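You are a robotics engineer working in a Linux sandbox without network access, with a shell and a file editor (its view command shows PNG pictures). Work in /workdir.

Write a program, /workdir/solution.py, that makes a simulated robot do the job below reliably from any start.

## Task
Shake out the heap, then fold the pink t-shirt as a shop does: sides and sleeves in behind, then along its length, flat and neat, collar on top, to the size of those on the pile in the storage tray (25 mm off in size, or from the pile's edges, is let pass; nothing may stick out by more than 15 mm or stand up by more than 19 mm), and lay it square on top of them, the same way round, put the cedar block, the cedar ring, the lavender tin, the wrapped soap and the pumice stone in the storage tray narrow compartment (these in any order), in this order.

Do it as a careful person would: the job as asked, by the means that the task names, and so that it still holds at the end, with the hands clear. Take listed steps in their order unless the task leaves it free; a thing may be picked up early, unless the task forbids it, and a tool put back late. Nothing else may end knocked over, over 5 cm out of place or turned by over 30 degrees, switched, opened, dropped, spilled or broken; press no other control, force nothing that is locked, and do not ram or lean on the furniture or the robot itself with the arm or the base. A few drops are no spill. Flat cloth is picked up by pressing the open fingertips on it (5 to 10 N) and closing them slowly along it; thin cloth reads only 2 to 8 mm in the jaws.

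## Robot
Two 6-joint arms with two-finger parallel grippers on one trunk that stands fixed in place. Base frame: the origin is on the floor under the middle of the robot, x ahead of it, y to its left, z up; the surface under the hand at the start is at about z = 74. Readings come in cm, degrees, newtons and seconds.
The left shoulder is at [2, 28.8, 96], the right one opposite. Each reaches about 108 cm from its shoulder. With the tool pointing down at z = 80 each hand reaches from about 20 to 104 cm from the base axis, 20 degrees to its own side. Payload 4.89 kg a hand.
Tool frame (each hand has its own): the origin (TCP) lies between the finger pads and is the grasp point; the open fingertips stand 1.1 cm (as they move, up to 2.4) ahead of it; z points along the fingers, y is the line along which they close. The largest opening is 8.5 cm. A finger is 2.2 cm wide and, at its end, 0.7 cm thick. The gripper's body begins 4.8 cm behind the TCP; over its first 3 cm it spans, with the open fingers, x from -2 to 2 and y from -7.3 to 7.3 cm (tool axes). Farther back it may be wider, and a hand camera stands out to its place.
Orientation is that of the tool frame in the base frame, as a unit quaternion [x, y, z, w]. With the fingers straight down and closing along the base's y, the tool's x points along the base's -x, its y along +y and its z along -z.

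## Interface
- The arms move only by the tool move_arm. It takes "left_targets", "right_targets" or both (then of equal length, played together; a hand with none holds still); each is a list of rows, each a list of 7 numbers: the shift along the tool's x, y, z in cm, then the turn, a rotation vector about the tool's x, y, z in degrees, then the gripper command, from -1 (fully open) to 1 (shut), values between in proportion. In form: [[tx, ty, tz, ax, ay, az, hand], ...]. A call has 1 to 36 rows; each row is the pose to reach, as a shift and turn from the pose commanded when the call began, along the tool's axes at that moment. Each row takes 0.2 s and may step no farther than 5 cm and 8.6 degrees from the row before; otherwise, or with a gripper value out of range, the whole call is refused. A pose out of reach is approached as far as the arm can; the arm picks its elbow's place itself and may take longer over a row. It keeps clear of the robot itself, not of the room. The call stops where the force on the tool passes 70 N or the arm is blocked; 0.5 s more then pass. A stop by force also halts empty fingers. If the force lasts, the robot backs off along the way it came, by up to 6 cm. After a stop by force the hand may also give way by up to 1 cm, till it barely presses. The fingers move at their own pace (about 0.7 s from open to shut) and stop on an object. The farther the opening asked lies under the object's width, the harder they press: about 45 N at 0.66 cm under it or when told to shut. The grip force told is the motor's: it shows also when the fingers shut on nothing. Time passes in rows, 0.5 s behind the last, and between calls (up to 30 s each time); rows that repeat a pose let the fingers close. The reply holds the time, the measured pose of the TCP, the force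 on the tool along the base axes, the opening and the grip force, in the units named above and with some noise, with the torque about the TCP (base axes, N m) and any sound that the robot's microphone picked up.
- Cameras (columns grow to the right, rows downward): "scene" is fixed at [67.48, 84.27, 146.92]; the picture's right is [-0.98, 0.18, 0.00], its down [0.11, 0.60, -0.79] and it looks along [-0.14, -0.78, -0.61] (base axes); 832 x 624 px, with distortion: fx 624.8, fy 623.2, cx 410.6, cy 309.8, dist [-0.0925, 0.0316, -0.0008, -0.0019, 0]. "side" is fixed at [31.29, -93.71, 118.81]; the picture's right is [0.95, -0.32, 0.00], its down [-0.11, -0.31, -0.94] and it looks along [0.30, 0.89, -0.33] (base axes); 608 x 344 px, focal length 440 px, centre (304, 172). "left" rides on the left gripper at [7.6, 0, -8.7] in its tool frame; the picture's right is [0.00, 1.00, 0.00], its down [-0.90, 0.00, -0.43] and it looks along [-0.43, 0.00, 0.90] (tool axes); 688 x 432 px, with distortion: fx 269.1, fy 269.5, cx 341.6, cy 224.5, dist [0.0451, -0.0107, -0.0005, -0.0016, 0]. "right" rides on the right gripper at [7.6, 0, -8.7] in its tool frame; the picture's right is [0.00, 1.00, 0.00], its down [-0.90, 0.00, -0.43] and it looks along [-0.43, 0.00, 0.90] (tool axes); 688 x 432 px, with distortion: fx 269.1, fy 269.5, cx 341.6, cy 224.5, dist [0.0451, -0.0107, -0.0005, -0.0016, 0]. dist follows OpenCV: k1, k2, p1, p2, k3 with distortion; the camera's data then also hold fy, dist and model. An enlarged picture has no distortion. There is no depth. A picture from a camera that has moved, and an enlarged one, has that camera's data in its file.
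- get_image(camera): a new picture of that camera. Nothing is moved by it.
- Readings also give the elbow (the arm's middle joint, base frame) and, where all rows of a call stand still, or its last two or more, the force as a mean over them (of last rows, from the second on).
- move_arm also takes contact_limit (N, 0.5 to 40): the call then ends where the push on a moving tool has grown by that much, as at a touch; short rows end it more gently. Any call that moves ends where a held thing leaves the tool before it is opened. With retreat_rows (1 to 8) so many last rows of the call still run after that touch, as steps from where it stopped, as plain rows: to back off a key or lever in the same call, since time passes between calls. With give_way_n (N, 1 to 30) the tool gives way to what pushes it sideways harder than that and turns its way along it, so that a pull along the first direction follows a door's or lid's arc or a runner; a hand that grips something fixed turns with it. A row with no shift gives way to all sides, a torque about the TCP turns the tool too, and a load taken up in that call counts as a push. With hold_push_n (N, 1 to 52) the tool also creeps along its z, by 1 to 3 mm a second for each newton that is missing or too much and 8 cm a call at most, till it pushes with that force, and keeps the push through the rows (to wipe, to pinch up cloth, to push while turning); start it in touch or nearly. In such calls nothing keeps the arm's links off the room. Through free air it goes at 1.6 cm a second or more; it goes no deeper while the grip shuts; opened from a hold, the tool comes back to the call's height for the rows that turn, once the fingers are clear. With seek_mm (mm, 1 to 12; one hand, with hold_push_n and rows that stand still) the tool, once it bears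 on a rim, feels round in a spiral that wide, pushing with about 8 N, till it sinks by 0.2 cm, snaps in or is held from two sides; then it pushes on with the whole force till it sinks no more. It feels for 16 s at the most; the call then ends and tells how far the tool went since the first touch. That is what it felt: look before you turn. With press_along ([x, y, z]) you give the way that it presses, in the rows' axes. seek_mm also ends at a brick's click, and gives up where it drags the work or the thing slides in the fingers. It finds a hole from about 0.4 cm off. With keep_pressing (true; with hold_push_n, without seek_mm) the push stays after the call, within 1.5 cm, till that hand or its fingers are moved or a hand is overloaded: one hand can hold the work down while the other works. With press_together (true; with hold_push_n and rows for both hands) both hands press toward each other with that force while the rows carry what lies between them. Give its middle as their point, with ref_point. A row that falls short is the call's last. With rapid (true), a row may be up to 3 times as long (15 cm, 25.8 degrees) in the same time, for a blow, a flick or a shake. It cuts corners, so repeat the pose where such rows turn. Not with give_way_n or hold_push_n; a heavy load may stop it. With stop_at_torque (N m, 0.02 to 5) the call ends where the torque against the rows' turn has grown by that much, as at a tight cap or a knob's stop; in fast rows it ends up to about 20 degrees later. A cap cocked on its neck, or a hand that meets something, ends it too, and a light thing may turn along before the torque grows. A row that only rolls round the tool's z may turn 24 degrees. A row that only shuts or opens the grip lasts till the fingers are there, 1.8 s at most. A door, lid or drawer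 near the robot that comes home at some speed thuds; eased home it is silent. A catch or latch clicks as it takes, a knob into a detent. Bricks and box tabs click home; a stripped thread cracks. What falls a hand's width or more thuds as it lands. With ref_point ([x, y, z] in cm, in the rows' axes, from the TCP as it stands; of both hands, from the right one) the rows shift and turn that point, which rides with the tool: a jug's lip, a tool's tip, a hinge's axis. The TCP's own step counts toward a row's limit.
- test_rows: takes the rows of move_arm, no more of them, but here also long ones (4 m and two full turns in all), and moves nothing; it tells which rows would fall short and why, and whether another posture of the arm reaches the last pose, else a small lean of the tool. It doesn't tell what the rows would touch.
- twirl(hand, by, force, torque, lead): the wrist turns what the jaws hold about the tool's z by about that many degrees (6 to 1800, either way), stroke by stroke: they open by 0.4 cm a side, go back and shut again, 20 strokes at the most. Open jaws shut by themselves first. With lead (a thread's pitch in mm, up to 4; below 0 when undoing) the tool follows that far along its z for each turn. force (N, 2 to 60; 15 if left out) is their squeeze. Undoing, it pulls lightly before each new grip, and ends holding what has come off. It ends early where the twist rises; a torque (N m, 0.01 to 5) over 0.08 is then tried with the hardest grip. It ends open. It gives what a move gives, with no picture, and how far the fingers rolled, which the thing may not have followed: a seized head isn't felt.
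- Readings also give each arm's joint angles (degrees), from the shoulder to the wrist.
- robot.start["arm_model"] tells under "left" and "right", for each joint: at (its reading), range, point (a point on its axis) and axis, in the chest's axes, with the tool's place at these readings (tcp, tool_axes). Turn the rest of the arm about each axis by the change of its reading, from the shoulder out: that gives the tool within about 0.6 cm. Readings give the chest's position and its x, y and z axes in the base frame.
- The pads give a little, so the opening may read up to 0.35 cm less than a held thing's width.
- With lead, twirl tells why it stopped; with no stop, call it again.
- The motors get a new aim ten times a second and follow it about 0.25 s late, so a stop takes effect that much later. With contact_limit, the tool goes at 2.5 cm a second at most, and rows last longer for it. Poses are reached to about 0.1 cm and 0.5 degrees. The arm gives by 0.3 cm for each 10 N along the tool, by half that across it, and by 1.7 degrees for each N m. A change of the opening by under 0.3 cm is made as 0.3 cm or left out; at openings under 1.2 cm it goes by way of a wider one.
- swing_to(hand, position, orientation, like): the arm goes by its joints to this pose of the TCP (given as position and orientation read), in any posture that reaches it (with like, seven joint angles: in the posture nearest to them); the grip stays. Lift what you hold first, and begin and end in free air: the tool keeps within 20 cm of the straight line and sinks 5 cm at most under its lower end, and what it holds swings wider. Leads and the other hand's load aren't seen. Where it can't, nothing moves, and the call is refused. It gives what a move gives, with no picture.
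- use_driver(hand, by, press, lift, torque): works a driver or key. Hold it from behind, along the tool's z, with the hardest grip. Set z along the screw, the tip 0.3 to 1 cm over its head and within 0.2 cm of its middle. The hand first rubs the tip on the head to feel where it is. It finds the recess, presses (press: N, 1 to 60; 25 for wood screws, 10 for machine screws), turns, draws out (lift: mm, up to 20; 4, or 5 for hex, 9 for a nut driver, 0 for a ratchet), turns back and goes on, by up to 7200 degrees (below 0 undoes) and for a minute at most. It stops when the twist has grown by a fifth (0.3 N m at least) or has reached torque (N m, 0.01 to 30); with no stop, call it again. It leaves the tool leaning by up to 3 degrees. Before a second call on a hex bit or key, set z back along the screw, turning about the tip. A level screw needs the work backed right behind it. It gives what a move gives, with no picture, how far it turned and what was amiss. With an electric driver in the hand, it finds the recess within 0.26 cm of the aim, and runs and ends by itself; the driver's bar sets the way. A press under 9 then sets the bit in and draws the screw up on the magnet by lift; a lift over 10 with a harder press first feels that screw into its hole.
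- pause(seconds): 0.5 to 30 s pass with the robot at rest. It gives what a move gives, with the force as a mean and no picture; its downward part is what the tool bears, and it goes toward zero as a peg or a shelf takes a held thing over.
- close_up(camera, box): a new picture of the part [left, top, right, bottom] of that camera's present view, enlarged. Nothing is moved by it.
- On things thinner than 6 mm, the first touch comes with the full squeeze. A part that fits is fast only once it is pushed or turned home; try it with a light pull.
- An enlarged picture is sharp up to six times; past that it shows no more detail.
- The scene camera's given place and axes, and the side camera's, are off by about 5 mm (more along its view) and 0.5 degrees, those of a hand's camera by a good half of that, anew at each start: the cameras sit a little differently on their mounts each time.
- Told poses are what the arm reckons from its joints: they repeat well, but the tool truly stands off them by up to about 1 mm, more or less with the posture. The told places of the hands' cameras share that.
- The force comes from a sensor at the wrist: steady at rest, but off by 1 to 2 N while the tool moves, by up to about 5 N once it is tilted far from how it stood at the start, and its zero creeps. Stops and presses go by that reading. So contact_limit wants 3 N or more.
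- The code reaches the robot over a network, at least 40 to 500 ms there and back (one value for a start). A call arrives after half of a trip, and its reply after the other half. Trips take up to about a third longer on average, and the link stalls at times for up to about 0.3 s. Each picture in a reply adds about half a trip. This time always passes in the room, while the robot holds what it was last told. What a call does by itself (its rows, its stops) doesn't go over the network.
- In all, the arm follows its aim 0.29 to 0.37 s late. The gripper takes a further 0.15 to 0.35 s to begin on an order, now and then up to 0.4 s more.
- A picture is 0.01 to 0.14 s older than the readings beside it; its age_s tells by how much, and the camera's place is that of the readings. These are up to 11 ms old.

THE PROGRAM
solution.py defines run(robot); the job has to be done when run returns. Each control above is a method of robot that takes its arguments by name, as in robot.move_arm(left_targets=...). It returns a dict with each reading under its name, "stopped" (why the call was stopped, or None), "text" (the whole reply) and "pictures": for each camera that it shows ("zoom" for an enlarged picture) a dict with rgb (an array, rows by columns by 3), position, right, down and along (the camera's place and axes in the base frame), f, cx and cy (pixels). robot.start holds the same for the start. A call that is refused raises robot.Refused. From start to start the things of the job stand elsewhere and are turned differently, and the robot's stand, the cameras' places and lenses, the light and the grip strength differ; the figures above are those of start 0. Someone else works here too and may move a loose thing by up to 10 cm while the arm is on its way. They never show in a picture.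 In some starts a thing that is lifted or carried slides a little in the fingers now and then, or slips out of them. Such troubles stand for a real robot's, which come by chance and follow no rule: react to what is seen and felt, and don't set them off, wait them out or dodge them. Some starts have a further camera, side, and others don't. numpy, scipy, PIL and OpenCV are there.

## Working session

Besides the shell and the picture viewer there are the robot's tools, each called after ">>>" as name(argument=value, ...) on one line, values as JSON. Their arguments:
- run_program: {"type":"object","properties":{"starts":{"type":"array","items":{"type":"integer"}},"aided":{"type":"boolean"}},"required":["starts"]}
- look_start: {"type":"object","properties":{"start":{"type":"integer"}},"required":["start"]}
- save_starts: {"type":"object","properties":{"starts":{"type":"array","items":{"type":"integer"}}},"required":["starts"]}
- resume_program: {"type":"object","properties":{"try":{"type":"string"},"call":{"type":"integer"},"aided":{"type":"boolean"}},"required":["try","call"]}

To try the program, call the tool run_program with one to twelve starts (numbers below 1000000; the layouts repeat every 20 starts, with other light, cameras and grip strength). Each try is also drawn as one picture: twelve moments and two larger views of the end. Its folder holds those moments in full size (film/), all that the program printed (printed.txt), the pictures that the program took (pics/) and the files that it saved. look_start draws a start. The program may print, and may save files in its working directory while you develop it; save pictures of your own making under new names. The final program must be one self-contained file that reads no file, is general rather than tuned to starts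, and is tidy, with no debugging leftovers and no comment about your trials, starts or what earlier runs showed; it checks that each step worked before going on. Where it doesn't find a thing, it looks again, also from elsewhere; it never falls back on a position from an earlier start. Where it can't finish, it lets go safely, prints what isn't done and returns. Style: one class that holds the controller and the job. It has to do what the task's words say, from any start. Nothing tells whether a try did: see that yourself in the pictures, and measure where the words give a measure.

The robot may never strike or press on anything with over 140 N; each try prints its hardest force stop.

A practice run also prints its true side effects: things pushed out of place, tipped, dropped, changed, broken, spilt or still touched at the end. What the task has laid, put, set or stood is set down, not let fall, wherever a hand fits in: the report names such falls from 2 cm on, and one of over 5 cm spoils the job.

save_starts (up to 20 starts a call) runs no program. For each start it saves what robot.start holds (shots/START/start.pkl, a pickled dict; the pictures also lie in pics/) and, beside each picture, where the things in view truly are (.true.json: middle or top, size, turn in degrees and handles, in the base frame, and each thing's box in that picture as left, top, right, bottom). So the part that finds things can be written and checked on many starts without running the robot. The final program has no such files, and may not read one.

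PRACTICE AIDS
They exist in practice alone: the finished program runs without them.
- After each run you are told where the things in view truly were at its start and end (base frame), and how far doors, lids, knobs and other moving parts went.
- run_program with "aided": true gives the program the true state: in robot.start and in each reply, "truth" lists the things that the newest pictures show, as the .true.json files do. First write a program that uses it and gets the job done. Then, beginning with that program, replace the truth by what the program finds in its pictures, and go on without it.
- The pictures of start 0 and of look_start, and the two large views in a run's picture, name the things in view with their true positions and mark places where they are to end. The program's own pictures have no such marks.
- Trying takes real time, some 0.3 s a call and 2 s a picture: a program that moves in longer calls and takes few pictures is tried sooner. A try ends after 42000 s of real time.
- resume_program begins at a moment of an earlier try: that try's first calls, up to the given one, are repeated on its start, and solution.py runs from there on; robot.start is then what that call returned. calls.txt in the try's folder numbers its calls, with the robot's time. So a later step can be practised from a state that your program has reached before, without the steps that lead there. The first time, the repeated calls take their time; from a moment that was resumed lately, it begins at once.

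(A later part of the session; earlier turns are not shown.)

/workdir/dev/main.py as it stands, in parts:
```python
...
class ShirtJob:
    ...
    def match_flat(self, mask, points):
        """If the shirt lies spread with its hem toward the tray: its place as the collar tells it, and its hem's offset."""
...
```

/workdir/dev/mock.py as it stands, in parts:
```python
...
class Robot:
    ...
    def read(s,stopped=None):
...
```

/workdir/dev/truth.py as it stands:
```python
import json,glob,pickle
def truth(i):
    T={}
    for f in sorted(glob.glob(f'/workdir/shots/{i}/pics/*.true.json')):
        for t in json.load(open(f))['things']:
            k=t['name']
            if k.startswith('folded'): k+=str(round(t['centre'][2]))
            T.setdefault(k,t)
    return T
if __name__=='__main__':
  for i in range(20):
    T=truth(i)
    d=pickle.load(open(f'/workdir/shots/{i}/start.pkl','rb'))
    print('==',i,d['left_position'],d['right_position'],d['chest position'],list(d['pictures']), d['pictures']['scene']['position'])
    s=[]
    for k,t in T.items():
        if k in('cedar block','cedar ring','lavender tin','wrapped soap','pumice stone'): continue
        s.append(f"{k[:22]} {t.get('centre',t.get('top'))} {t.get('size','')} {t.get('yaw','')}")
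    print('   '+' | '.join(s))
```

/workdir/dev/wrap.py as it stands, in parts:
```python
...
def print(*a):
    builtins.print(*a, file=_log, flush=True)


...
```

```bash
cd /workdir; grep -n "#6[6-9] \|#7[0-3] " /tmp/mock9/log.txt | grep -v photo | cut -c1-230; grep -n "^> " /tmp/mock9/log.txt | tail -14 | cut -c1-80; python3 dev/mock.py 19 | tail; python3 dev/mock.py 16 | tail; python3 dev/mock.py 1 | tail
```

```text
217:   18s c200.8 #66 n6   | l [63.9 21.8 92.0 1.3 -11.4 -0.0] e0.0 F[0.0 0.0 0.0] w3.0 g0 | r [39.3 21.2 92.0 1.3 0.6 -0.0] e0.0 F[0.0 0.0 0.0] w3.0 g0 
220:   18s c202.9 #67 n8   | l [58.0 43.2 116.8 -90.0 -0.0 0.0] e0.0 F[0.0 0.0 0.0] w8.5 g0 | r [58.0 4.5 116.8 90.0 0.0 0.0] e0.0 F[0.0 0.0 0.0] w8.5 g0 
228:   18s c205.0 #68 n6   | r [53.2 -31.1 117.7 90.0 0.0 -9.5] e0.0 F[0.0 0.0 0.0] w8.5 g0 
235:   18s c207.7 #69 n10   | l [68.3 31.4 92.0 -2.6 -12.0 0.0] e0.0 F[0.0 0.0 0.0] w8.5 g0 | r [38.6 32.8 92.0 -2.6 -0.0 -0.0] e0.0 F[0.0 0.0 0.0] w8.5 g0 
237:   18s c209.6 #70 n7   | l [68.4 33.1 73.7 -2.6 -12.2 -4.6] e0.0 F[0.0 0.0 0.0] w8.0 g0 | r [38.6 34.5 73.7 -2.6 -0.2 -4.6] e0.0 F[0.0 0.0 0.0] w8.0 g0 
238:   18s c216.7 #71 n13 {hold_push_n:9}  | l [68.0 29.4 74.0 -2.6 -12.5 -11.4] e1.0 F[0.0 0.0 0.0] w2.0 g0 | r [38.5 30.8 74.0 -2.6 -0.5 -11.4] e1.0 F[0.0 0.0 0.0] w2.0 g0 
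239:   19s c217.4 #72 n1   | l [68.0 29.4 74.0 -2.6 -12.5 -11.4] e0.0 F[-0.1 0.0 0.0] w0.5 g40 | r [38.5 30.8 74.0 -2.6 -0.5 -11.4] e0.0 F[0.1 -0.0 -0.0] w0.5 g40 
241:   19s c219.3 #73 n7   | l [68.4 33.1 73.7 -2.6 -12.2 -4.6] e0.0 F[0.0 0.0 0.0] w8.0 g0 | r [38.7 34.5 73.7 -2.6 -0.2 -4.6] e0.0 F[0.0 0.0 0.0] w8.0 g0 
216:> release ({left:1 right:-1} 3.0) 
219:> view_cloth () 
224:> measure_fold ([49.0 23.8 90.0] <(21527, 2)>) 
227:> find_tray () 
230:> measure_fold ([53.2 -38.8 2.0] <(28209, 2)>) 
232:> lay_on_pile ([53.1 18.9 87.4] [41.4 34.4] <(350, 378)> <(350, 378, 2)>) 
233:> end_of ([53.1 18.9 87.4] <(21527, 2)> 1) 
236:> pinch ({left:[68.4 33.1 74.4 -2.6 -12.2 -4.6] right:[38.6 34.5 74.4 -2.6 -
257:> smooth_collar ([32.5 -39.5 181.9] 41.4 15.9 1.3 -10) 
270:> move_tub ([68.1 40.1 180.0]) 
271:> find_tub () 
275:> read_tub (pic) 
282:> find_tub () 
285:> read_tub (pic) 
shirt True
clock 289 real 25
time 289.39999999999964
   !! call 70 row 0: arms gap 1.7
   !! call 73 row 1: arms gap 2.7
   !! call 76 row 1: arms gap 2.7
shirt True
clock 291 real 32
time 290.99999999999966
   !! call 76 row 0: arms gap 2.0
   !! call 77 row 0: arms gap 1.6
   !! call 78 row 0: arms gap 2.4
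   !! call 79 row 0: arms gap 2.0
   !! call 80 row 0: arms gap 2.0
   !! call 81 row 11: arms gap 2.6
   !! call 82 row 0: arms gap -0.6
shirt True
clock 293 real 34
time 292.99999999999966
```

```bash
cd /workdir; cat dev/dry.py; python3 dev/dry.py
```

```text
"""kinematic dry run of fold_hem, lay_on_pile for all layouts with nominal geometry"""
import sys; sys.path.insert(0,'/workdir/dev')
import numpy as np, cv2, main, traceback
from kin import ik,gap
from truth import truth
from mock import TABLE as TT
from scipy.spatial.transform import Rotation as Rot
class Dry(main.ShirtJob):
    def __init__(s,i):
        s.P={}; s.opening={'left':8.5,'right':8.5}; s.holding=set(); s.near,s.left_edge=TT[i]; s.far=s.near+80
        T=truth(i); t=T['storage tray']; p=T['folded pink t-shirt77']
        s.tray=np.array([*t['centre'][:2],s.wrap(t['yaw'],90)]); s.pile=np.array([*p['centre'][:2],s.wrap(p['yaw'],90)]); s.pile_size=np.array([35.8,27.2]); s.tub=None
        s.P={h:s.camera_over(h,(s.near+30,s.middle+27*main.SIDE[h]),54) for h in main.SIDE}; s.readings={'stopped':None}; s.out=[]
    def now(s,h): return s.P[h].copy()
    def width(s,h): return max(1.0,s.opening[h])
    def photo(s,h): return None
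    def cloth_in(s,*a): return None,None
    def send(s,tracks,options):
        name=[f.name for f in traceback.extract_stack() if f.name not in('send','move','travel','follow')][-1]
        worst=(99,''); bad=''; lean=0
        for k in range(len(next(iter(tracks.values())))):
            for h in tracks: s.P[h]=tracks[h][k,:6]; s.opening[h]=tracks[h][k,6]
            S={}
            for h,p in s.P.items():
                R=s.axes(p); q,S[h],b=ik(h,p[:3]-2.5*R[:,2],R); bad=bad or (b and h+b); lean=max(lean,abs(np.degrees(np.arcsin(R[2,0 if 0 else 0]))))
            if all(v is not None for v in S.values()):
                g=gap(S['left'],S['right'])
                if g<worst[0]: worst=(g,f"l{s.P['left'].round().astype(int)} r{s.P['right'].round().astype(int)}")
        s.out.append((name,worst,bad,lean))
    def shape(s,place,poly):
        pts=s.grid((s.near-8,s.far),(s.tray_edge-14,s.left_edge+8)); m=np.zeros(pts.shape[:2],'u1')
        W=(s.to_world(place,poly)-pts[0,0])/.25; cv2.fillPoly(m,[W[:,::-1].round().astype('i4')],1); return m>0,pts
def poly(L,W):
    half=[(-L/2,W/2),(L/2-3.2,W/2),(L/2-1.6,9.3),(L/2,7.5),(L/2-1.3,4),(L/2-1.6,0)]
    return np.array(half+[(a,-b) for a,b in half[-2::-1]])
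for i in map(int,sys.argv[1:]) if len(sys.argv)>1 else range(20):
    J=Dry(i); strip=np.array([J.near+22.0,J.middle+1.5,90.]); size=np.array([68.8,28.8])
    J.fold_hem(strip,size,*J.shape(strip,poly(*size)))
    tip=J.P['left'][1]+8.2
    J.travel(**{h:J.camera_over(h,(J.near+30,J.middle+27*main.SIDE[h]),54) for h in main.SIDE}); J.travel(right=J.camera_over('right',J.pile[:2]+[0,2],56,back=9.5))
    b=np.array([strip[0],tip-18.25,90.]); size=np.array([36.5,29.2])
    J.lay_on_pile(b,size,*J.shape(b,poly(*size))); J.leave_pile()
    print(i,TT[i],'pile',J.pile.round(),'tip %.0f crease-tray %.1f'%(tip,tip-36.5-J.tray_edge),'side lean %.0f'%max(o[3] for o in J.out if o[0] in('lay_on_pile','smooth_collar')))
    for n,(g,w),bad,_ in J.out:
        if g<4 or bad: print('     ',n,'%.1f'%g,w,bad)
0 (23, 55) pile [ 47. -45.  -2.] tip 32 crease-tray 13.4 side lean 13
1 (18, 60) pile [ 43. -37.  -6.] tip 30 crease-tray 3.0 side lean 23
2 (28, 50) pile [ 53. -51.   1.] tip 37 crease-tray 25.8 side lean 24
3 (28, 60) pile [ 53. -40.   2.] tip 37 crease-tray 13.4 side lean 12
4 (28, 50) pile [ 53. -50.   0.] tip 37 crease-tray 24.8 side lean 23
5 (23, 55) pile [ 48. -44.   1.] tip 32 crease-tray 13.9 side lean 12
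6 (28, 60) pile [ 54. -38.  -6.] tip 37 crease-tray 11.0 side lean 12
7 (23, 45) pile [ 47. -55.  -1.] tip 32 crease-tray 23.7 side lean 26
8 (28, 50) pile [ 52. -50.  -1.] tip 37 crease-tray 23.7 side lean 23
9 (28, 60) pile [ 53. -39.   2.] tip 37 crease-tray 12.7 side lean 12
10 (23, 55) pile [ 48. -45.   2.] tip 32 crease-tray 14.5 side lean 12
11 (23, 60) pile [ 46. -40.   1.] tip 32 crease-tray 9.4 side lean 12
12 (28, 50) pile [ 53. -48.  -2.] tip 37 crease-tray 21.4 side lean 20
13 (23, 50) pile [ 47. -49.   4.] tip 32 crease-tray 17.2 side lean 15
14 (23, 65) pile [ 47. -35.  -1.] tip 32 crease-tray 4.4 side lean 12
15 (28, 65) pile [ 52. -35.   2.] tip 37 crease-tray 9.0 side lean 12
16 (23, 65) pile [ 48. -35.   3.] tip 32 crease-tray 4.3 side lean 12
17 (23, 55) pile [ 47. -45.   3.] tip 32 crease-tray 14.0 side lean 12
18 (28, 60) pile [ 52. -37.   3.] tip 37 crease-tray 10.3 side lean 12
19 (23, 45) pile [ 47. -52.   2.] tip 32 crease-tray 21.1 side lean 19
```

```bash
cd /workdir
cp dev/main.py dev/main_v4.py; cat dev/main.py dev/wrap.py dev/x7.py > solution.py; python3 -c "import ast;ast.parse(open('solution.py').read())"
```

```text
(no output)
```

>>> run_program(starts=[41,42,49,55,56,59], aided=true)

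```text
start 41: the program ran to its end; ended at 200 s after 97 calls; force stops 0; side effects: pink tee is still touched; picture: runs/015_start41/film.png
truly, at the start (base frame, cm): pink t-shirt middle [42.7, 12.7, 78.4], its own corners (two of the hem, then the upper outer ends) [[33.3, 12.0, 74.3], [43.7, 14.6, 74.2], [34.6, 0.2, 75.2], [35.8, 18.7, 74.1]], the middle of its top edge [53.6, 9.6, 74.4], 12% lying open; cedar block middle [77.1, -23.0, 75.9], turned -94.0 degrees; storage tray narrow compartment top [45.6, -16.1, 74.5], turned -96.0 degrees; cedar ring middle [81.8, -38.7, 75.7], turned -102.0 degrees; lavender tin middle [83.1, -28.8, 76.0], turned -102.0 degrees; wrapped soap middle [75.7, -32.9, 75.9], turned -94.0 degrees; pumice stone middle [74.4, -42.8, 76.2], turned -94.0 degrees; folded pink t-shirt middle [43.2, -37.3, 77.4], turned -96.0 degrees; clothes tub middle [61.7, 39.1, 78.5], turned -112.0 degrees; small board middle [79.1, -33.3, 74.4], turned -98.0 degrees; folded pink t-shirt middle [43.9, -37.8, 75.4], turned -97.0 degrees; storage tray middle [43.7, -33.0, 75.5], turned -96.0 degrees
truly, at the end (base frame, cm): pink t-shirt middle [48.3, 27.5, 78.3], its own corners (two of the hem, then the upper outer ends) [[44.8, 24.6, 84.2], [55.9, 24.3, 76.5], [45.2, 24.6, 79.9], [52.1, 31.0, 74.1]], the middle of its top edge [45.0, 32.7, 76.1], 12% lying open; cedar block middle [77.1, -23.0, 75.9], turned -94.0 degrees; storage tray narrow compartment top [45.6, -16.1, 74.5], turned -96.0 degrees; cedar ring middle [81.8, -38.7, 75.7], turned -102.0 degrees; lavender tin middle [83.1, -28.8, 76.0], turned -102.0 degrees; wrapped soap middle [75.7, -32.9, 75.9], turned -94.0 degrees; pumice stone middle [74.4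, -42.8, 76.2], turned -94.0 degrees; clothes tub middle [86.5, 10.8, 78.5], turned 0.0 degrees
EXC Enough('take_lowest')
clock 200 real 6626

start 42: the program ran to its end; ended at 556 s after 295 calls; force stops 0; side effects: none; picture: runs/015_start42/film.png
truly, at the start (base frame, cm): pink t-shirt middle [54.3, -1.8, 78.4], its own corners (two of the hem, then the upper outer ends) [[63.7, -1.0, 74.3], [53.3, -3.6, 74.2], [62.4, 10.8, 75.2], [61.2, -7.7, 74.1]], the middle of its top edge [43.4, 1.4, 74.4], 12% lying open; cedar block middle [80.0, -32.5, 75.9], turned -71.0 degrees; storage tray narrow compartment top [52.7, -29.9, 74.5], turned -90.0 degrees; cedar ring middle [90.5, -45.2, 75.7], turned -79.0 degrees; lavender tin middle [87.9, -35.6, 76.0], turned -79.0 degrees; wrapped soap middle [82.6, -42.2, 75.9], turned -71.0 degrees; pumice stone middle [85.2, -51.8, 76.2], turned -71.0 degrees; folded pink t-shirt middle [52.8, -51.2, 77.4], turned -89.0 degrees; folded pink t-shirt middle [53.6, -50.9, 75.4], turned -90.0 degrees; storage tray middle [52.9, -46.9, 75.5], turned -90.0 degrees; clothes tub middle [83.8, 32.0, 78.5], turned -87.0 degrees
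truly, at the end (base frame, cm): pink t-shirt middle [53.3, -53.2, 80.1], its own corners (two of the hem, then the upper outer ends) [[61.8, -44.3, 79.5], [64.4, -58.8, 79.1], [56.1, -48.2, 80.2], [50.2, -53.3, 79.6]], the middle of its top edge [66.8, -50.0, 79.0], 25% lying open; cedar block middle [38.1, -31.0, 75.6], turned 1.0 degrees; storage tray narrow compartment top [51.5, -30.9, 74.5], turned -88.0 degrees; cedar ring middle [61.7, -30.4, 75.4], turned -81.0 degrees; lavender tin middle [68.3, -30.5, 77.9], turned -79.0 degrees; wrapped soap middle [67.5, -30.8, 75.6], turned 7.0 degrees; pumice stone middle [54.5, -30.8, 75.9], turned 1.0 degrees
shirt True
missing []
clock 556 real 12168

start 49: the program ran to its end; ended at 257 s after 121 calls; force stops 0; side effects: pink tee is still touched; picture: runs/015_start49/film.png
truly, at the start (base frame, cm): pink t-shirt middle [54.3, 8.2, 78.4], its own corners (two of the hem, then the upper outer ends) [[63.7, 9.0, 74.3], [53.3, 6.4, 74.2], [62.4, 20.7, 75.2], [61.2, 2.3, 74.1]], the middle of its top edge [43.4, 11.4, 74.4], 12% lying open; cedar block middle [79.1, -21.0, 75.9], turned -86.0 degrees; storage tray narrow compartment top [52.7, -17.5, 74.5], turned -88.0 degrees; cedar ring middle [85.9, -36.0, 75.7], turned -94.0 degrees; lavender tin middle [85.9, -26.0, 76.0], turned -94.0 degrees; wrapped soap middle [79.1, -31.0, 75.9], turned -86.0 degrees; pumice stone middle [79.1, -41.0, 76.2], turned -86.0 degrees; folded pink t-shirt middle [53.2, -38.9, 77.4], turned -88.0 degrees; folded pink t-shirt middle [53.9, -38.4, 75.4], turned -89.0 degrees; small board middle [82.5, -31.0, 74.4], turned -90.0 degrees; storage tray middle [53.2, -34.5, 75.5], turned -88.0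 degrees; blue scarf middle [71.9, -67.9, 76.7], its own corners [[78.5, -60.9, 74.4], [62.9, -61.7, 74.4], [63.3, -72.6, 74.4], [81.5, -75.4, 74.6]], 28% lying open; shallow tub middle [71.5, -68.1, 76.5], turned -90.0 degrees
truly, at the end (base frame, cm): pink t-shirt middle [55.1, 28.0, 74.5], its own corners (two of the hem, then the upper outer ends) [[36.4, -9.4, 74.9], [68.9, -5.5, 76.6], [83.9, 46.7, 74.5], [46.8, 45.4, 74.8]], the middle of its top edge [53.3, 57.9, 74.3], 80% lying open; cedar block middle [79.1, -21.0, 75.9], turned -86.0 degrees; storage tray narrow compartment top [52.7, -17.5, 74.5], turned -88.0 degrees; cedar ring middle [85.9, -36.0, 75.7], turned -94.0 degrees; lavender tin middle [85.9, -26.0, 76.0], turned -94.0 degrees; wrapped soap middle [79.1, -31.0, 75.9], turned -86.0 degrees; pumice stone middle [79.1, -41.0, 76.2], turned -86.0 degrees; small board middle [82.5, -31.0, 74.4], turned -90.0 degrees; clothes tub middle [96.9, 8.5, 78.5], turned 0.0 degrees; storage tray middle [53.2, -34.5, 75.5], turned -88.0 degrees; folded pink t-shirt middle [53.9, -38.4, 75.4], turned -89.0 degrees; folded pink t-shirt middle [53.2, -38.9, 77.4], turned -88.0 degrees
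EXC Enough('lay_flat')
clock 257 real 8488

start 55: the program ran to its end; ended at 205 s after 108 calls; force stops 0; side effects: pink tee is still touched; picture: runs/015_start55/film.png
truly, at the start (base frame, cm): pink t-shirt middle [52.7, 17.7, 78.4], its own corners (two of the hem, then the upper outer ends) [[43.3, 17.0, 74.3], [53.7, 19.6, 74.2], [44.6, 5.2, 75.2], [45.8, 23.7, 74.1]], the middle of its top edge [63.6, 14.6, 74.4], 12% lying open; cedar block middle [80.4, -14.7, 75.9], turned -58.0 degrees; storage tray narrow compartment top [51.0, -13.8, 74.5], turned -88.0 degrees; cedar ring middle [93.4, -24.7, 75.7], turned -66.0 degrees; lavender tin middle [88.7, -15.9, 76.0], turned -66.0 degrees; wrapped soap middle [85.1, -23.5, 75.9], turned -58.0 degrees; pumice stone middle [89.8, -32.4, 76.2], turned -58.0 degrees; folded pink t-shirt middle [51.5, -35.2, 77.4], turned -88.0 degrees; folded pink t-shirt middle [52.2, -34.7, 75.4], turned -89.0 degrees; storage tray middle [51.5, -30.8, 75.5], turned -88.0 degrees; small board middle [88.1, -21.9, 74.4], turned -62.0 degrees; clothes tub middle [62.3, 46.2, 78.5], turned -89.0 degrees
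truly, at the end (base frame, cm): pink t-shirt middle [51.3, 35.3, 74.9], its own corners (two of the hem, then the upper outer ends) [[36.1, 12.0, 76.4], [68.2, -3.1, 74.2], [78.6, 48.8, 74.1], [36.1, 55.3, 76.0]], the middle of its top edge [45.2, 59.7, 74.5], 72% lying open; cedar block middle [80.4, -14.7, 75.9], turned -58.0 degrees; storage tray narrow compartment top [51.0, -13.8, 74.5], turned -88.0 degrees; cedar ring middle [93.4, -24.7, 75.7], turned -66.0 degrees; lavender tin middle [88.7, -15.9, 76.0], turned -66.0 degrees; wrapped soap middle [85.1, -23.5, 75.9], turned -58.0 degrees; pumice stone middle [89.8, -32.4, 76.2], turned -58.0 degrees; clothes tub middle [96.1, 13.5, 78.5], turned 0.0 degrees; folded pink t-shirt middle [51.5, -35.2, 77.4], turned -88.0 degrees
EXC Enough('take_lowest')
clock 205 real 7239

start 56: the program ran to its end; ended at 590 s after 261 calls; force stops 0; side effects: none; picture: runs/015_start56/film.png
truly, at the start (base frame, cm): pink t-shirt middle [47.7, 17.7, 78.4], its own corners (two of the hem, then the upper outer ends) [[38.3, 17.0, 74.3], [48.7, 19.6, 74.2], [39.6, 5.2, 75.2], [40.8, 23.7, 74.1]], the middle of its top edge [58.6, 14.6, 74.4], 12% lying open; cedar block middle [74.1, -16.0, 75.9], turned -86.0 degrees; storage tray narrow compartment top [47.0, -14.1, 74.5], turned -88.0 degrees; cedar ring middle [80.9, -31.0, 75.7], turned -94.0 degrees; lavender tin middle [80.9, -21.0, 76.0], turned -94.0 degrees; wrapped soap middle [74.1, -26.0, 75.9], turned -86.0 degrees; pumice stone middle [74.1, -36.0, 76.2], turned -86.0 degrees; folded pink t-shirt middle [47.8, -35.4, 77.4], turned -87.0 degrees; folded pink t-shirt middle [48.5, -34.9, 75.4], turned -88.0 degrees; storage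 tray middle [47.7, -31.1, 75.5], turned -88.0 degrees; small board middle [77.5, -26.0, 74.4], turned -90.0 degrees; clothes tub middle [65.6, 46.8, 78.5], turned -84.0 degrees; blue scarf middle [66.9, -62.9, 76.7], its own corners [[73.5, -55.9, 74.4], [57.9, -56.7, 74.4], [58.3, -67.6, 74.4], [76.5, -70.4, 74.6]], 28% lying open
truly, at the end (base frame, cm): pink t-shirt middle [47.3, -39.0, 80.6], its own corners (two of the hem, then the upper outer ends) [[41.1, -46.7, 78.5], [59.3, -45.0, 78.6], [47.1, -43.6, 78.5], [46.3, -27.7, 78.5]], the middle of its top edge [64.2, -32.9, 78.6], 25% lying open; cedar block middle [32.4, -15.4, 75.6], turned 3.0 degrees; storage tray narrow compartment top [47.0, -14.2, 74.5], turned -87.0 degrees; cedar ring middle [56.0, -14.0, 75.4], turned -94.0 degrees; lavender tin middle [62.6, -13.8, 75.7], turned -95.0 degrees; wrapped soap middle [40.5, -15.0, 75.6], turned 2.0 degrees; pumice stone middle [48.8, -14.8, 75.9], turned 2.0 degrees
shirt True
missing []
clock 590 real 12747

start 59: the program ran to its end; ended at 218 s after 108 calls; force stops 0; side effects: pink tee is still touched; picture: runs/015_start59/film.png
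truly, at the start (base frame, cm): pink t-shirt middle [49.3, -6.8, 78.4], its own corners (two of the hem, then the upper outer ends) [[58.7, -6.0, 74.3], [48.3, -8.6, 74.2], [57.4, 5.8, 75.2], [56.2, -12.7, 74.1]], the middle of its top edge [38.4, -3.6, 74.4], 12% lying open; cedar block middle [74.1, -36.0, 75.9], turned -86.0 degrees; storage tray narrow compartment top [46.3, -30.5, 74.5], turned -89.0 degrees; cedar ring middle [80.9, -51.0, 75.7], turned -94.0 degrees; lavender tin middle [80.9, -41.0, 76.0], turned -94.0 degrees; wrapped soap middle [74.1, -46.0, 75.9], turned -86.0 degrees; pumice stone middle [74.1, -56.0, 76.2], turned -86.0 degrees; folded pink t-shirt middle [46.7, -51.8, 77.4], turned -88.0 degrees; clothes tub middle [61.8, 23.3, 78.5], turned -100.0 degrees; storage tray middle [46.7, -47.5, 75.5], turned -89.0 degrees; folded pink t-shirt middle [47.4, -51.4, 75.4], turned -89.0 degrees; small board middle [77.5, -46.0, 74.4], turned -90.0 degrees
truly, at the end (base frame, cm): pink t-shirt middle [42.4, 22.5, 75.1], its own corners (two of the hem, then the upper outer ends) [[48.9, -17.4, 74.2], [30.9, 11.4, 75.5], [29.2, 41.4, 76.3], [68.9, 30.7, 74.5]], the middle of its top edge [36.7, 43.4, 74.2], 56% lying open; cedar block middle [74.1, -36.0, 75.9], turned -86.0 degrees; storage tray narrow compartment top [46.3, -30.5, 74.5], turned -89.0 degrees; cedar ring middle [80.9, -51.0, 75.7], turned -94.0 degrees; lavender tin middle [80.9, -41.0, 76.0], turned -94.0 degrees; wrapped soap middle [74.1, -46.0, 75.9], turned -86.0 degrees; pumice stone middle [74.1, -56.0, 76.2], turned -86.0 degrees; clothes tub middle [91.0, -4.1, 78.5], turned 0.0 degrees; folded pink t-shirt middle [46.7, -51.8, 77.4], turned -88.0 degrees
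EXC Enough('take_lowest')
clock 218 real 7669
```

```bash
cd /workdir; for s in 41 42 49 55 56 59; do echo "=== $s"; grep -v "^        T\|photo #" runs/015_start$s/log.txt | grep "^[<>a-zA-Z]\|area\|variant" | grep -v "view_cloth\|find_tub\|read_tub\|> pinch \|> release\|measure_fold\|> match_\|> stretch\|heap_top\|find_tray\|spot_thing\|> stow\|carry_thing\|< take_lowest\|> pinch_tip" | cut -c1-110 | tr '\n' ';' | sed -E 's/ +/ /g; s/\(<[^;]*>\)//g'; echo; done
```

```text
=== 41
> survey () ;> move_tub ([86.4 10.7 180.0]) ;< fit_part ([50.5 -40.0 108.0] 2.6) ; area 476.75;< fit_part ([96.6 21.0 165.5] 1.7) ;< fit_part ([94.0 30.1 -138.4] 1.6) ; area 476.75;> grab_heap ([42.7 12.6]) ;< grab_heap right ;> take_lowest (right) {bunched:True};> take_lowest (left) ;> take_lowest (right) ;> lay_diagonal () ;< stretch 75.0 ;< fit_part ([81.7 -5.6 106.0] 2.4) ; area 1908.625;< fit_part ([87.4 5.0 139.0] 1.0) ;< fit_part ([90.4 56.4 -132.8] 1.3) ; area 1908.625;> grab_tip  ;< grab_tip left ;> take_lowest (left) ;folding the shirt: there is no room to pinch the shirt;> let_go () ;< fit_part ([56.1 -28.4 96.7] 2.6) ; area 400.6875;< fit_part ([103.0 32.6 162.1] 1.7) ;< fit_part ([97.6 51.0 -130.3] 1.9) ; area 400.6875;> grab_heap ([48.7 26.9]) ;< grab_heap right ;> take_lowest (right) {bunched:True};Traceback (most recent call last):;<run_path>.Enough: take_lowest;
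=== 42
> survey () ;> move_tub ([96.4 -1.7 180.0]) ;< fit_part ([78.7 -50.6 113.9] 2.5) ; area 417.75;< fit_part ([90.0 -39.0 108.1] 2.0) ;< fit_part ([98.4 28.5 -121.5] 2.0) ; area 417.75;> grab_heap ([54.0 -0.3]) ;< grab_heap right ;> take_lowest (right) {bunched:True};> take_lowest (left) ;> take_lowest (right) ;> lay_diagonal () ;< stretch 74.8 ;< fit_part ([82.7 -17.1 97.0] 2.4) ; area 1982.125;< fit_part ([94.9 -10.0 138.0] 0.3) ;< fit_part ([96.3 45.1 -129.8] 1.4) ;< fit_part ([93.2 -11.7 134.3] 0.219) ;< match_diagonal [93.2 -11.7 134.3] ; area 1982.125;> shake_by_shoulders ([93.2 -11.7 134.3] <(352, 390)> <(352, 390, 2)>) ;> lay_flat () {left_yaw:0.000};< stretch 60.9 ;< fit_part ([53.2 -17.9 98.3] 0.5) ;< match_flat ([53.1 -16.8 98.3] -2.1) ; area 2864.875;> neckline ([53.1 -16.8 98.3] pic) ;< neckline 0.007 ;> pinch_line ([73.2 -13.5] [64.5 43.8]) ;> lay_flat () ;< stretch 60.8 ;< fit_part ([52.9 -18.9 90.7] 0.6) ;< match_flat ([52.9 -18.3 90.7] -2.1) ; area 3151.4375;> neckline ([52.9 -18.3 90.7] pic) ;< neckline 0.092 ;> fold_first_side ([67.5 -17.7] [66.8 42.8]) ;> pinch_line ([67.5 -17.7] [66.8 42.8]) ;> fold_second_side ([49.5 12.3 90.0] <(352, 390)> <(352, 390, 2)>) ;< fit_part ([45.9 -19.5 85.7] 0.196) ;> fold_hem ([49.5 12.0 90.3] [69.6 28.8] <(352, 390)> <(352, 390, 2)>) ;> end_of ([49.5 12.0 90.3] <(30989, 2)> -1) ;< end_of ([49.7 -22.8 90.3] 11.2) ;> end_of ([49.5 12.0 90.3] <(30989, 2)> 1) ;< end_of ([49.5 44.8 90.3] 11.3) ;< fit_part ([46.3 -20.2 86.7] 0.148) ;< fit_part ([45.9 -29.0 88.0] 0.250) ;> lay_on_pile ([48.3 20.1 91.0] [37.0 30.2] <(352, 390)> <(352, 390, 2)>) ;> end_of ([48.3 20.1 91.0] <(17079, 2)> 1) ;< end_of ([48.0 36.8 91.0] 11.7) ; variant 2;> smooth_collar ([34.5 -52.5 181.9] 37.0 12.0 2.3) ;> smooth_collar ([34.5 -52.5 181.9] 37.0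 12.7 1.3 -10) ;putting the cedar block away: the arm was stopped (stopped in row 10 (right hand): the force on the tool chang;< stow False ;putting the wrapped soap away: it has slipped out of the fingers;< stow False ;< stow True ;< stow True ;putting the lavender tin away: the arm was stopped (stopped in row 11 (right hand): the force on the tool chan;< stow False ;< stow True ;< stow True ;< stow True ;> move_tub ([83.9 32.3 93.2]) ;
=== 49
> survey () ;> move_tub ([96.9 9.1 180.0]) ;< fit_part ([78.0 -40.5 113.7] 2.5) ; area 427.1875;< fit_part ([91.2 -26.7 111.2] 2.0) ;< fit_part ([98.2 38.0 -122.4] 2.0) ; area 427.1875;> grab_heap ([53.4 9.8]) ;< grab_heap right ;> take_lowest (right) {bunched:True};> take_lowest (left) ;> take_lowest (right) ;> lay_diagonal () ;< stretch 74.5 ;< fit_part ([85.7 -8.2 99.9] 2.4) ; area 1908.625;< fit_part ([93.9 -3.7 129.5] 0.4) ;< fit_part ([101.7 53.6 -134.6] 1.4) ;< fit_part ([91.6 -5.0 125.6] 0.133) ;< match_diagonal [91.6 -5.0 125.6] ; area 1908.625;> shake_by_shoulders ([91.6 -5.0 125.6] <(352, 376)> <(352, 376, 2)>) ;> lay_flat () {left_yaw:0.000};< stretch 58.9 ;< fit_part ([53.3 -7.0 97.2] 0.7) ;< match_flat ([53.2 -6.8 97.2] -1.2) ; area 2808.875;> neckline ([53.2 -6.8 97.2] pic) ;< neckline 0.011 ;> pinch_line ([73.5 -2.8] [65.8 54.0]) ;> lay_flat () ;< stretch 59.4 ;< fit_part ([48.5 -6.0 83.3] 0.9) ;< match_flat ([48.6 -5.6 83.3] -0.260) ; area 3035.3125;> neckline ([48.6 -5.6 83.3] pic) ;< neckline 0.022 ;> pinch_line ([69.2 -5.3] [75.2 50.2]) ;> lay_flat () ;Traceback (most recent call last):;<run_path>.Enough: lay_flat;
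=== 55
> survey () ;> move_tub ([95.9 13.5 180.0]) ;< fit_part ([49.2 -37.8 86.3] 2.5) ; area 428.875;< fit_part ([107.0 27.5 166.3] 1.7) ;< fit_part ([106.3 25.6 -146.0] 1.7) ; area 428.875;> grab_heap ([53.3 17.1]) ;< grab_heap right ;> take_lowest (right) {bunched:True};> take_lowest (left) ;> take_lowest (right) ;> lay_diagonal () ;< stretch 75.0 ;< fit_part ([84.6 -1.8 104.1] 2.3) ; area 1940.75;< fit_part ([95.7 2.6 127.5] 0.226) ;< fit_part ([101.9 56.9 -129.7] 1.5) ;< fit_part ([94.7 2.1 125.6] 0.075) ;< match_diagonal [94.7 2.1 125.6] ; area 1940.75;> shake_by_shoulders ([94.7 2.1 125.6] <(350, 381)> <(350, 381, 2)>) ;> lay_flat () {left_yaw:0.000};< stretch 54.5 ;< fit_part ([56.0 -4.9 101.2] 1.5) ; area 2557.5625;< fit_part ([94.3 22.7 165.1] 1.2) ;< fit_part ([93.0 38.5 -165.6] 1.4) ; area 2557.5625;> grab_tip  ;< grab_tip left ;> take_lowest (left) ;Traceback (most recent call last):;<run_path>.Enough: take_lowest;
=== 56
> survey () ;> move_tub ([91.9 13.9 180.0]) ;< fit_part ([43.6 -37.3 90.6] 2.5) ; area 432.4375;< fit_part ([101.8 27.4 166.7] 1.7) ;< fit_part ([101.8 23.4 -148.5] 1.7) ; area 432.4375;> grab_heap ([48.0 17.1]) ;< grab_heap right ;> take_lowest (right) {bunched:True};> take_lowest (left) ;> take_lowest (right) ;> lay_diagonal () ;< stretch 74.8 ;< fit_part ([47.4 4.7 70.8] 2.3) ; area 2004.8125;< fit_part ([97.5 6.2 143.9] 0.4) ;< fit_part ([100.0 53.7 -133.6] 1.4) ;< fit_part ([96.5 5.2 140.6] 0.129) ;< match_diagonal [96.5 5.2 140.6] ; area 2004.8125;> shake_by_shoulders ([96.5 5.2 140.6] <(352, 385)> <(352, 385, 2)>) ;> lay_flat () {left_yaw:0.000};< stretch 60.2 ;< fit_part ([48.3 -2.4 94.2] 1.0) ;< match_flat ([48.3 -2.1 94.2] -2.0) ; area 2908.75;> neckline ([48.3 -2.1 94.2] pic) ;< neckline 0.097 ;> fold_first_side ([62.5 -0.4] [58.2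 59.6]) ;> pinch_line ([62.5 -0.4] [58.2 59.6]) ;> fold_second_side ([45.0 27.9 90.0] <(352, 385)> <(352, 385, 2)>) ;< fit_part ([44.5 -4.5 88.5] 0.159) ;> fold_hem ([44.7 28.2 90.5] [69.9 28.2] <(352, 385)> <(352, 385, 2)>) ;> end_of ([44.7 28.2 90.5] <(30814, 2)> -1) ;< end_of ([45.1 -6.8 90.5] 11.1) ;> end_of ([44.7 28.2 90.5] <(30814, 2)> 1) ;< end_of ([44.7 61.2 90.5] 11.1) ;< fit_part ([44.5 -3.5 88.1] 0.169) ;< fit_part ([47.2 -31.8 93.1] 0.147) ;> lay_on_pile ([42.7 16.7 91.3] [37.6 28.9] <(352, 385)> <(352, 385, 2)>) ;> end_of ([42.7 16.7 91.3] <(16650, 2)> 1) ;< end_of ([42.1 33.8 91.3] 11.5) ; variant 0;> smooth_collar ([29.1 -37.0 183.2] 37.6 11.8 1.7) ;> smooth_collar ([29.1 -37.0 183.2] 37.6 12.5 1.3 -10) ;< stow True ;< stow True ;< stow True ;< stow True ;< stow True ;> move_tub ([65.4 47.1 96.2]) ;
=== 59
> survey () ;> move_tub ([90.9 -4.5 180.0]) ;< fit_part ([74.7 -55.6 114.5] 2.5) ; area 416.4375;< fit_part ([84.6 -45.1 107.2] 2.0) ;< fit_part ([95.0 20.8 -124.6] 2.0) ; area 416.4375;> grab_heap ([49.0 -5.6]) ;< grab_heap right ;> take_lowest (right) {bunched:True};> take_lowest (left) ;> take_lowest (right) ;> lay_diagonal () ;< stretch 75.1 ;< fit_part ([77.3 -19.9 104.1] 2.4) ; area 1682.8125;< fit_part ([89.9 -15.6 127.3] 0.286) ;< fit_part ([86.7 46.6 -115.9] 1.2) ;< fit_part ([88.0 -16.9 123.3] 0.155) ;< match_diagonal [88.0 -16.9 123.3] ; area 1682.8125;> shake_by_shoulders ([88.0 -16.9 123.3] <(352, 373)> <(352, 373, 2)>) ;> lay_flat () {left_yaw:0.000};< stretch 54.9 ;< fit_part ([42.3 -20.8 96.3] 1.4) ; area 2042.125;< fit_part ([89.6 2.7 150.9] 1.6) ;< fit_part ([85.3 32.3 -155.4] 1.2) ; area 2042.125;> grab_tip  ;< grab_tip left ;> take_lowest (left) ;Traceback (most recent call last):;<run_path>.Enough: take_lowest;
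```

```bash
cd /workdir; python3 dev/views.py runs/015_start41 runs/015_start49 runs/015_start55 runs/015_start59; python3 -c "
from PIL import Image; print(Image.open('/workdir/dev/o.png').size)"
```

```text
(1676, 1420)
```

View /workdir/dev/o.png

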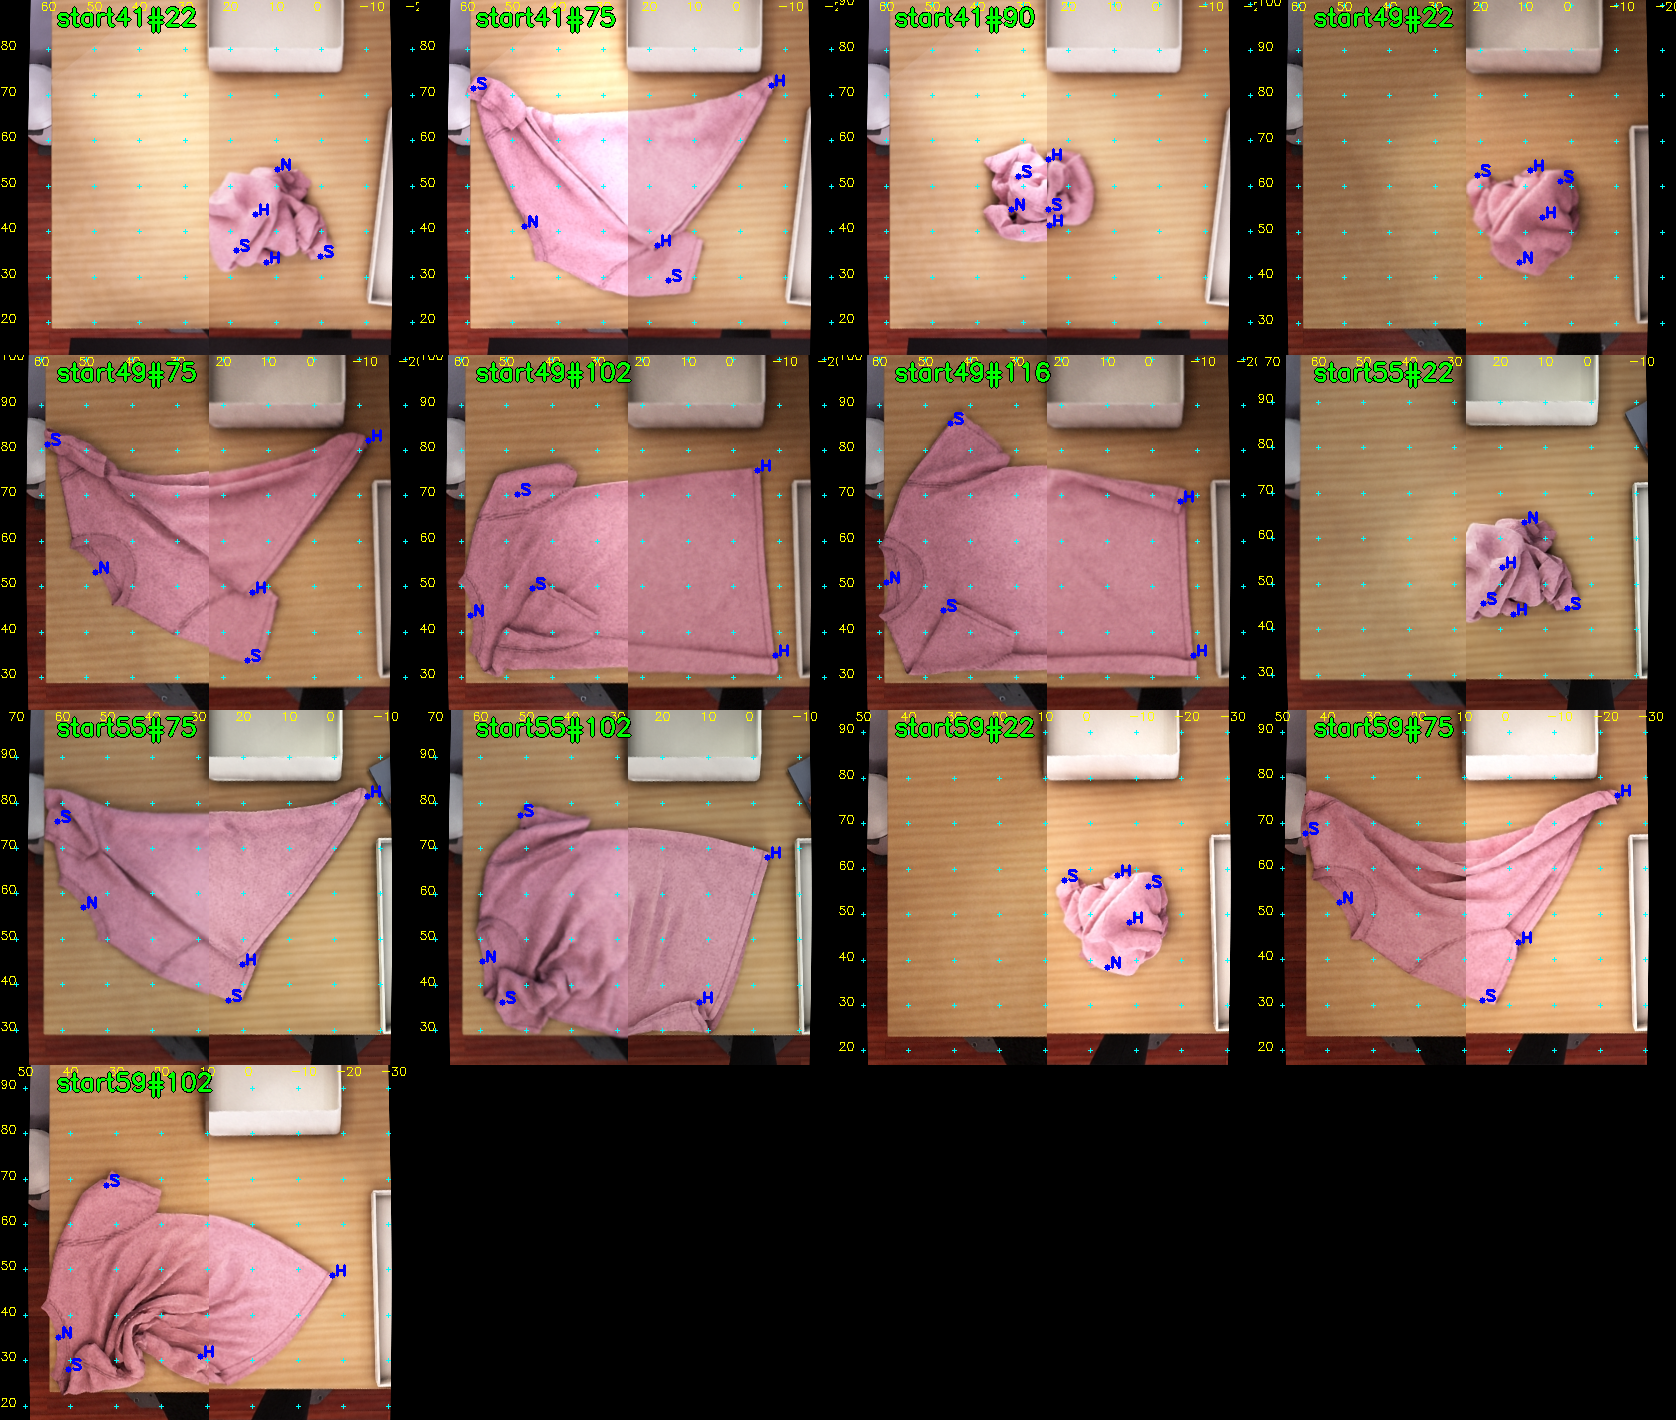

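```bash
cd /workdir; python3 dev/views.py runs/015_start42:1,2,3,4,5,6 runs/015_start56:1,2,3,4,5
```

```text
(no output)
```

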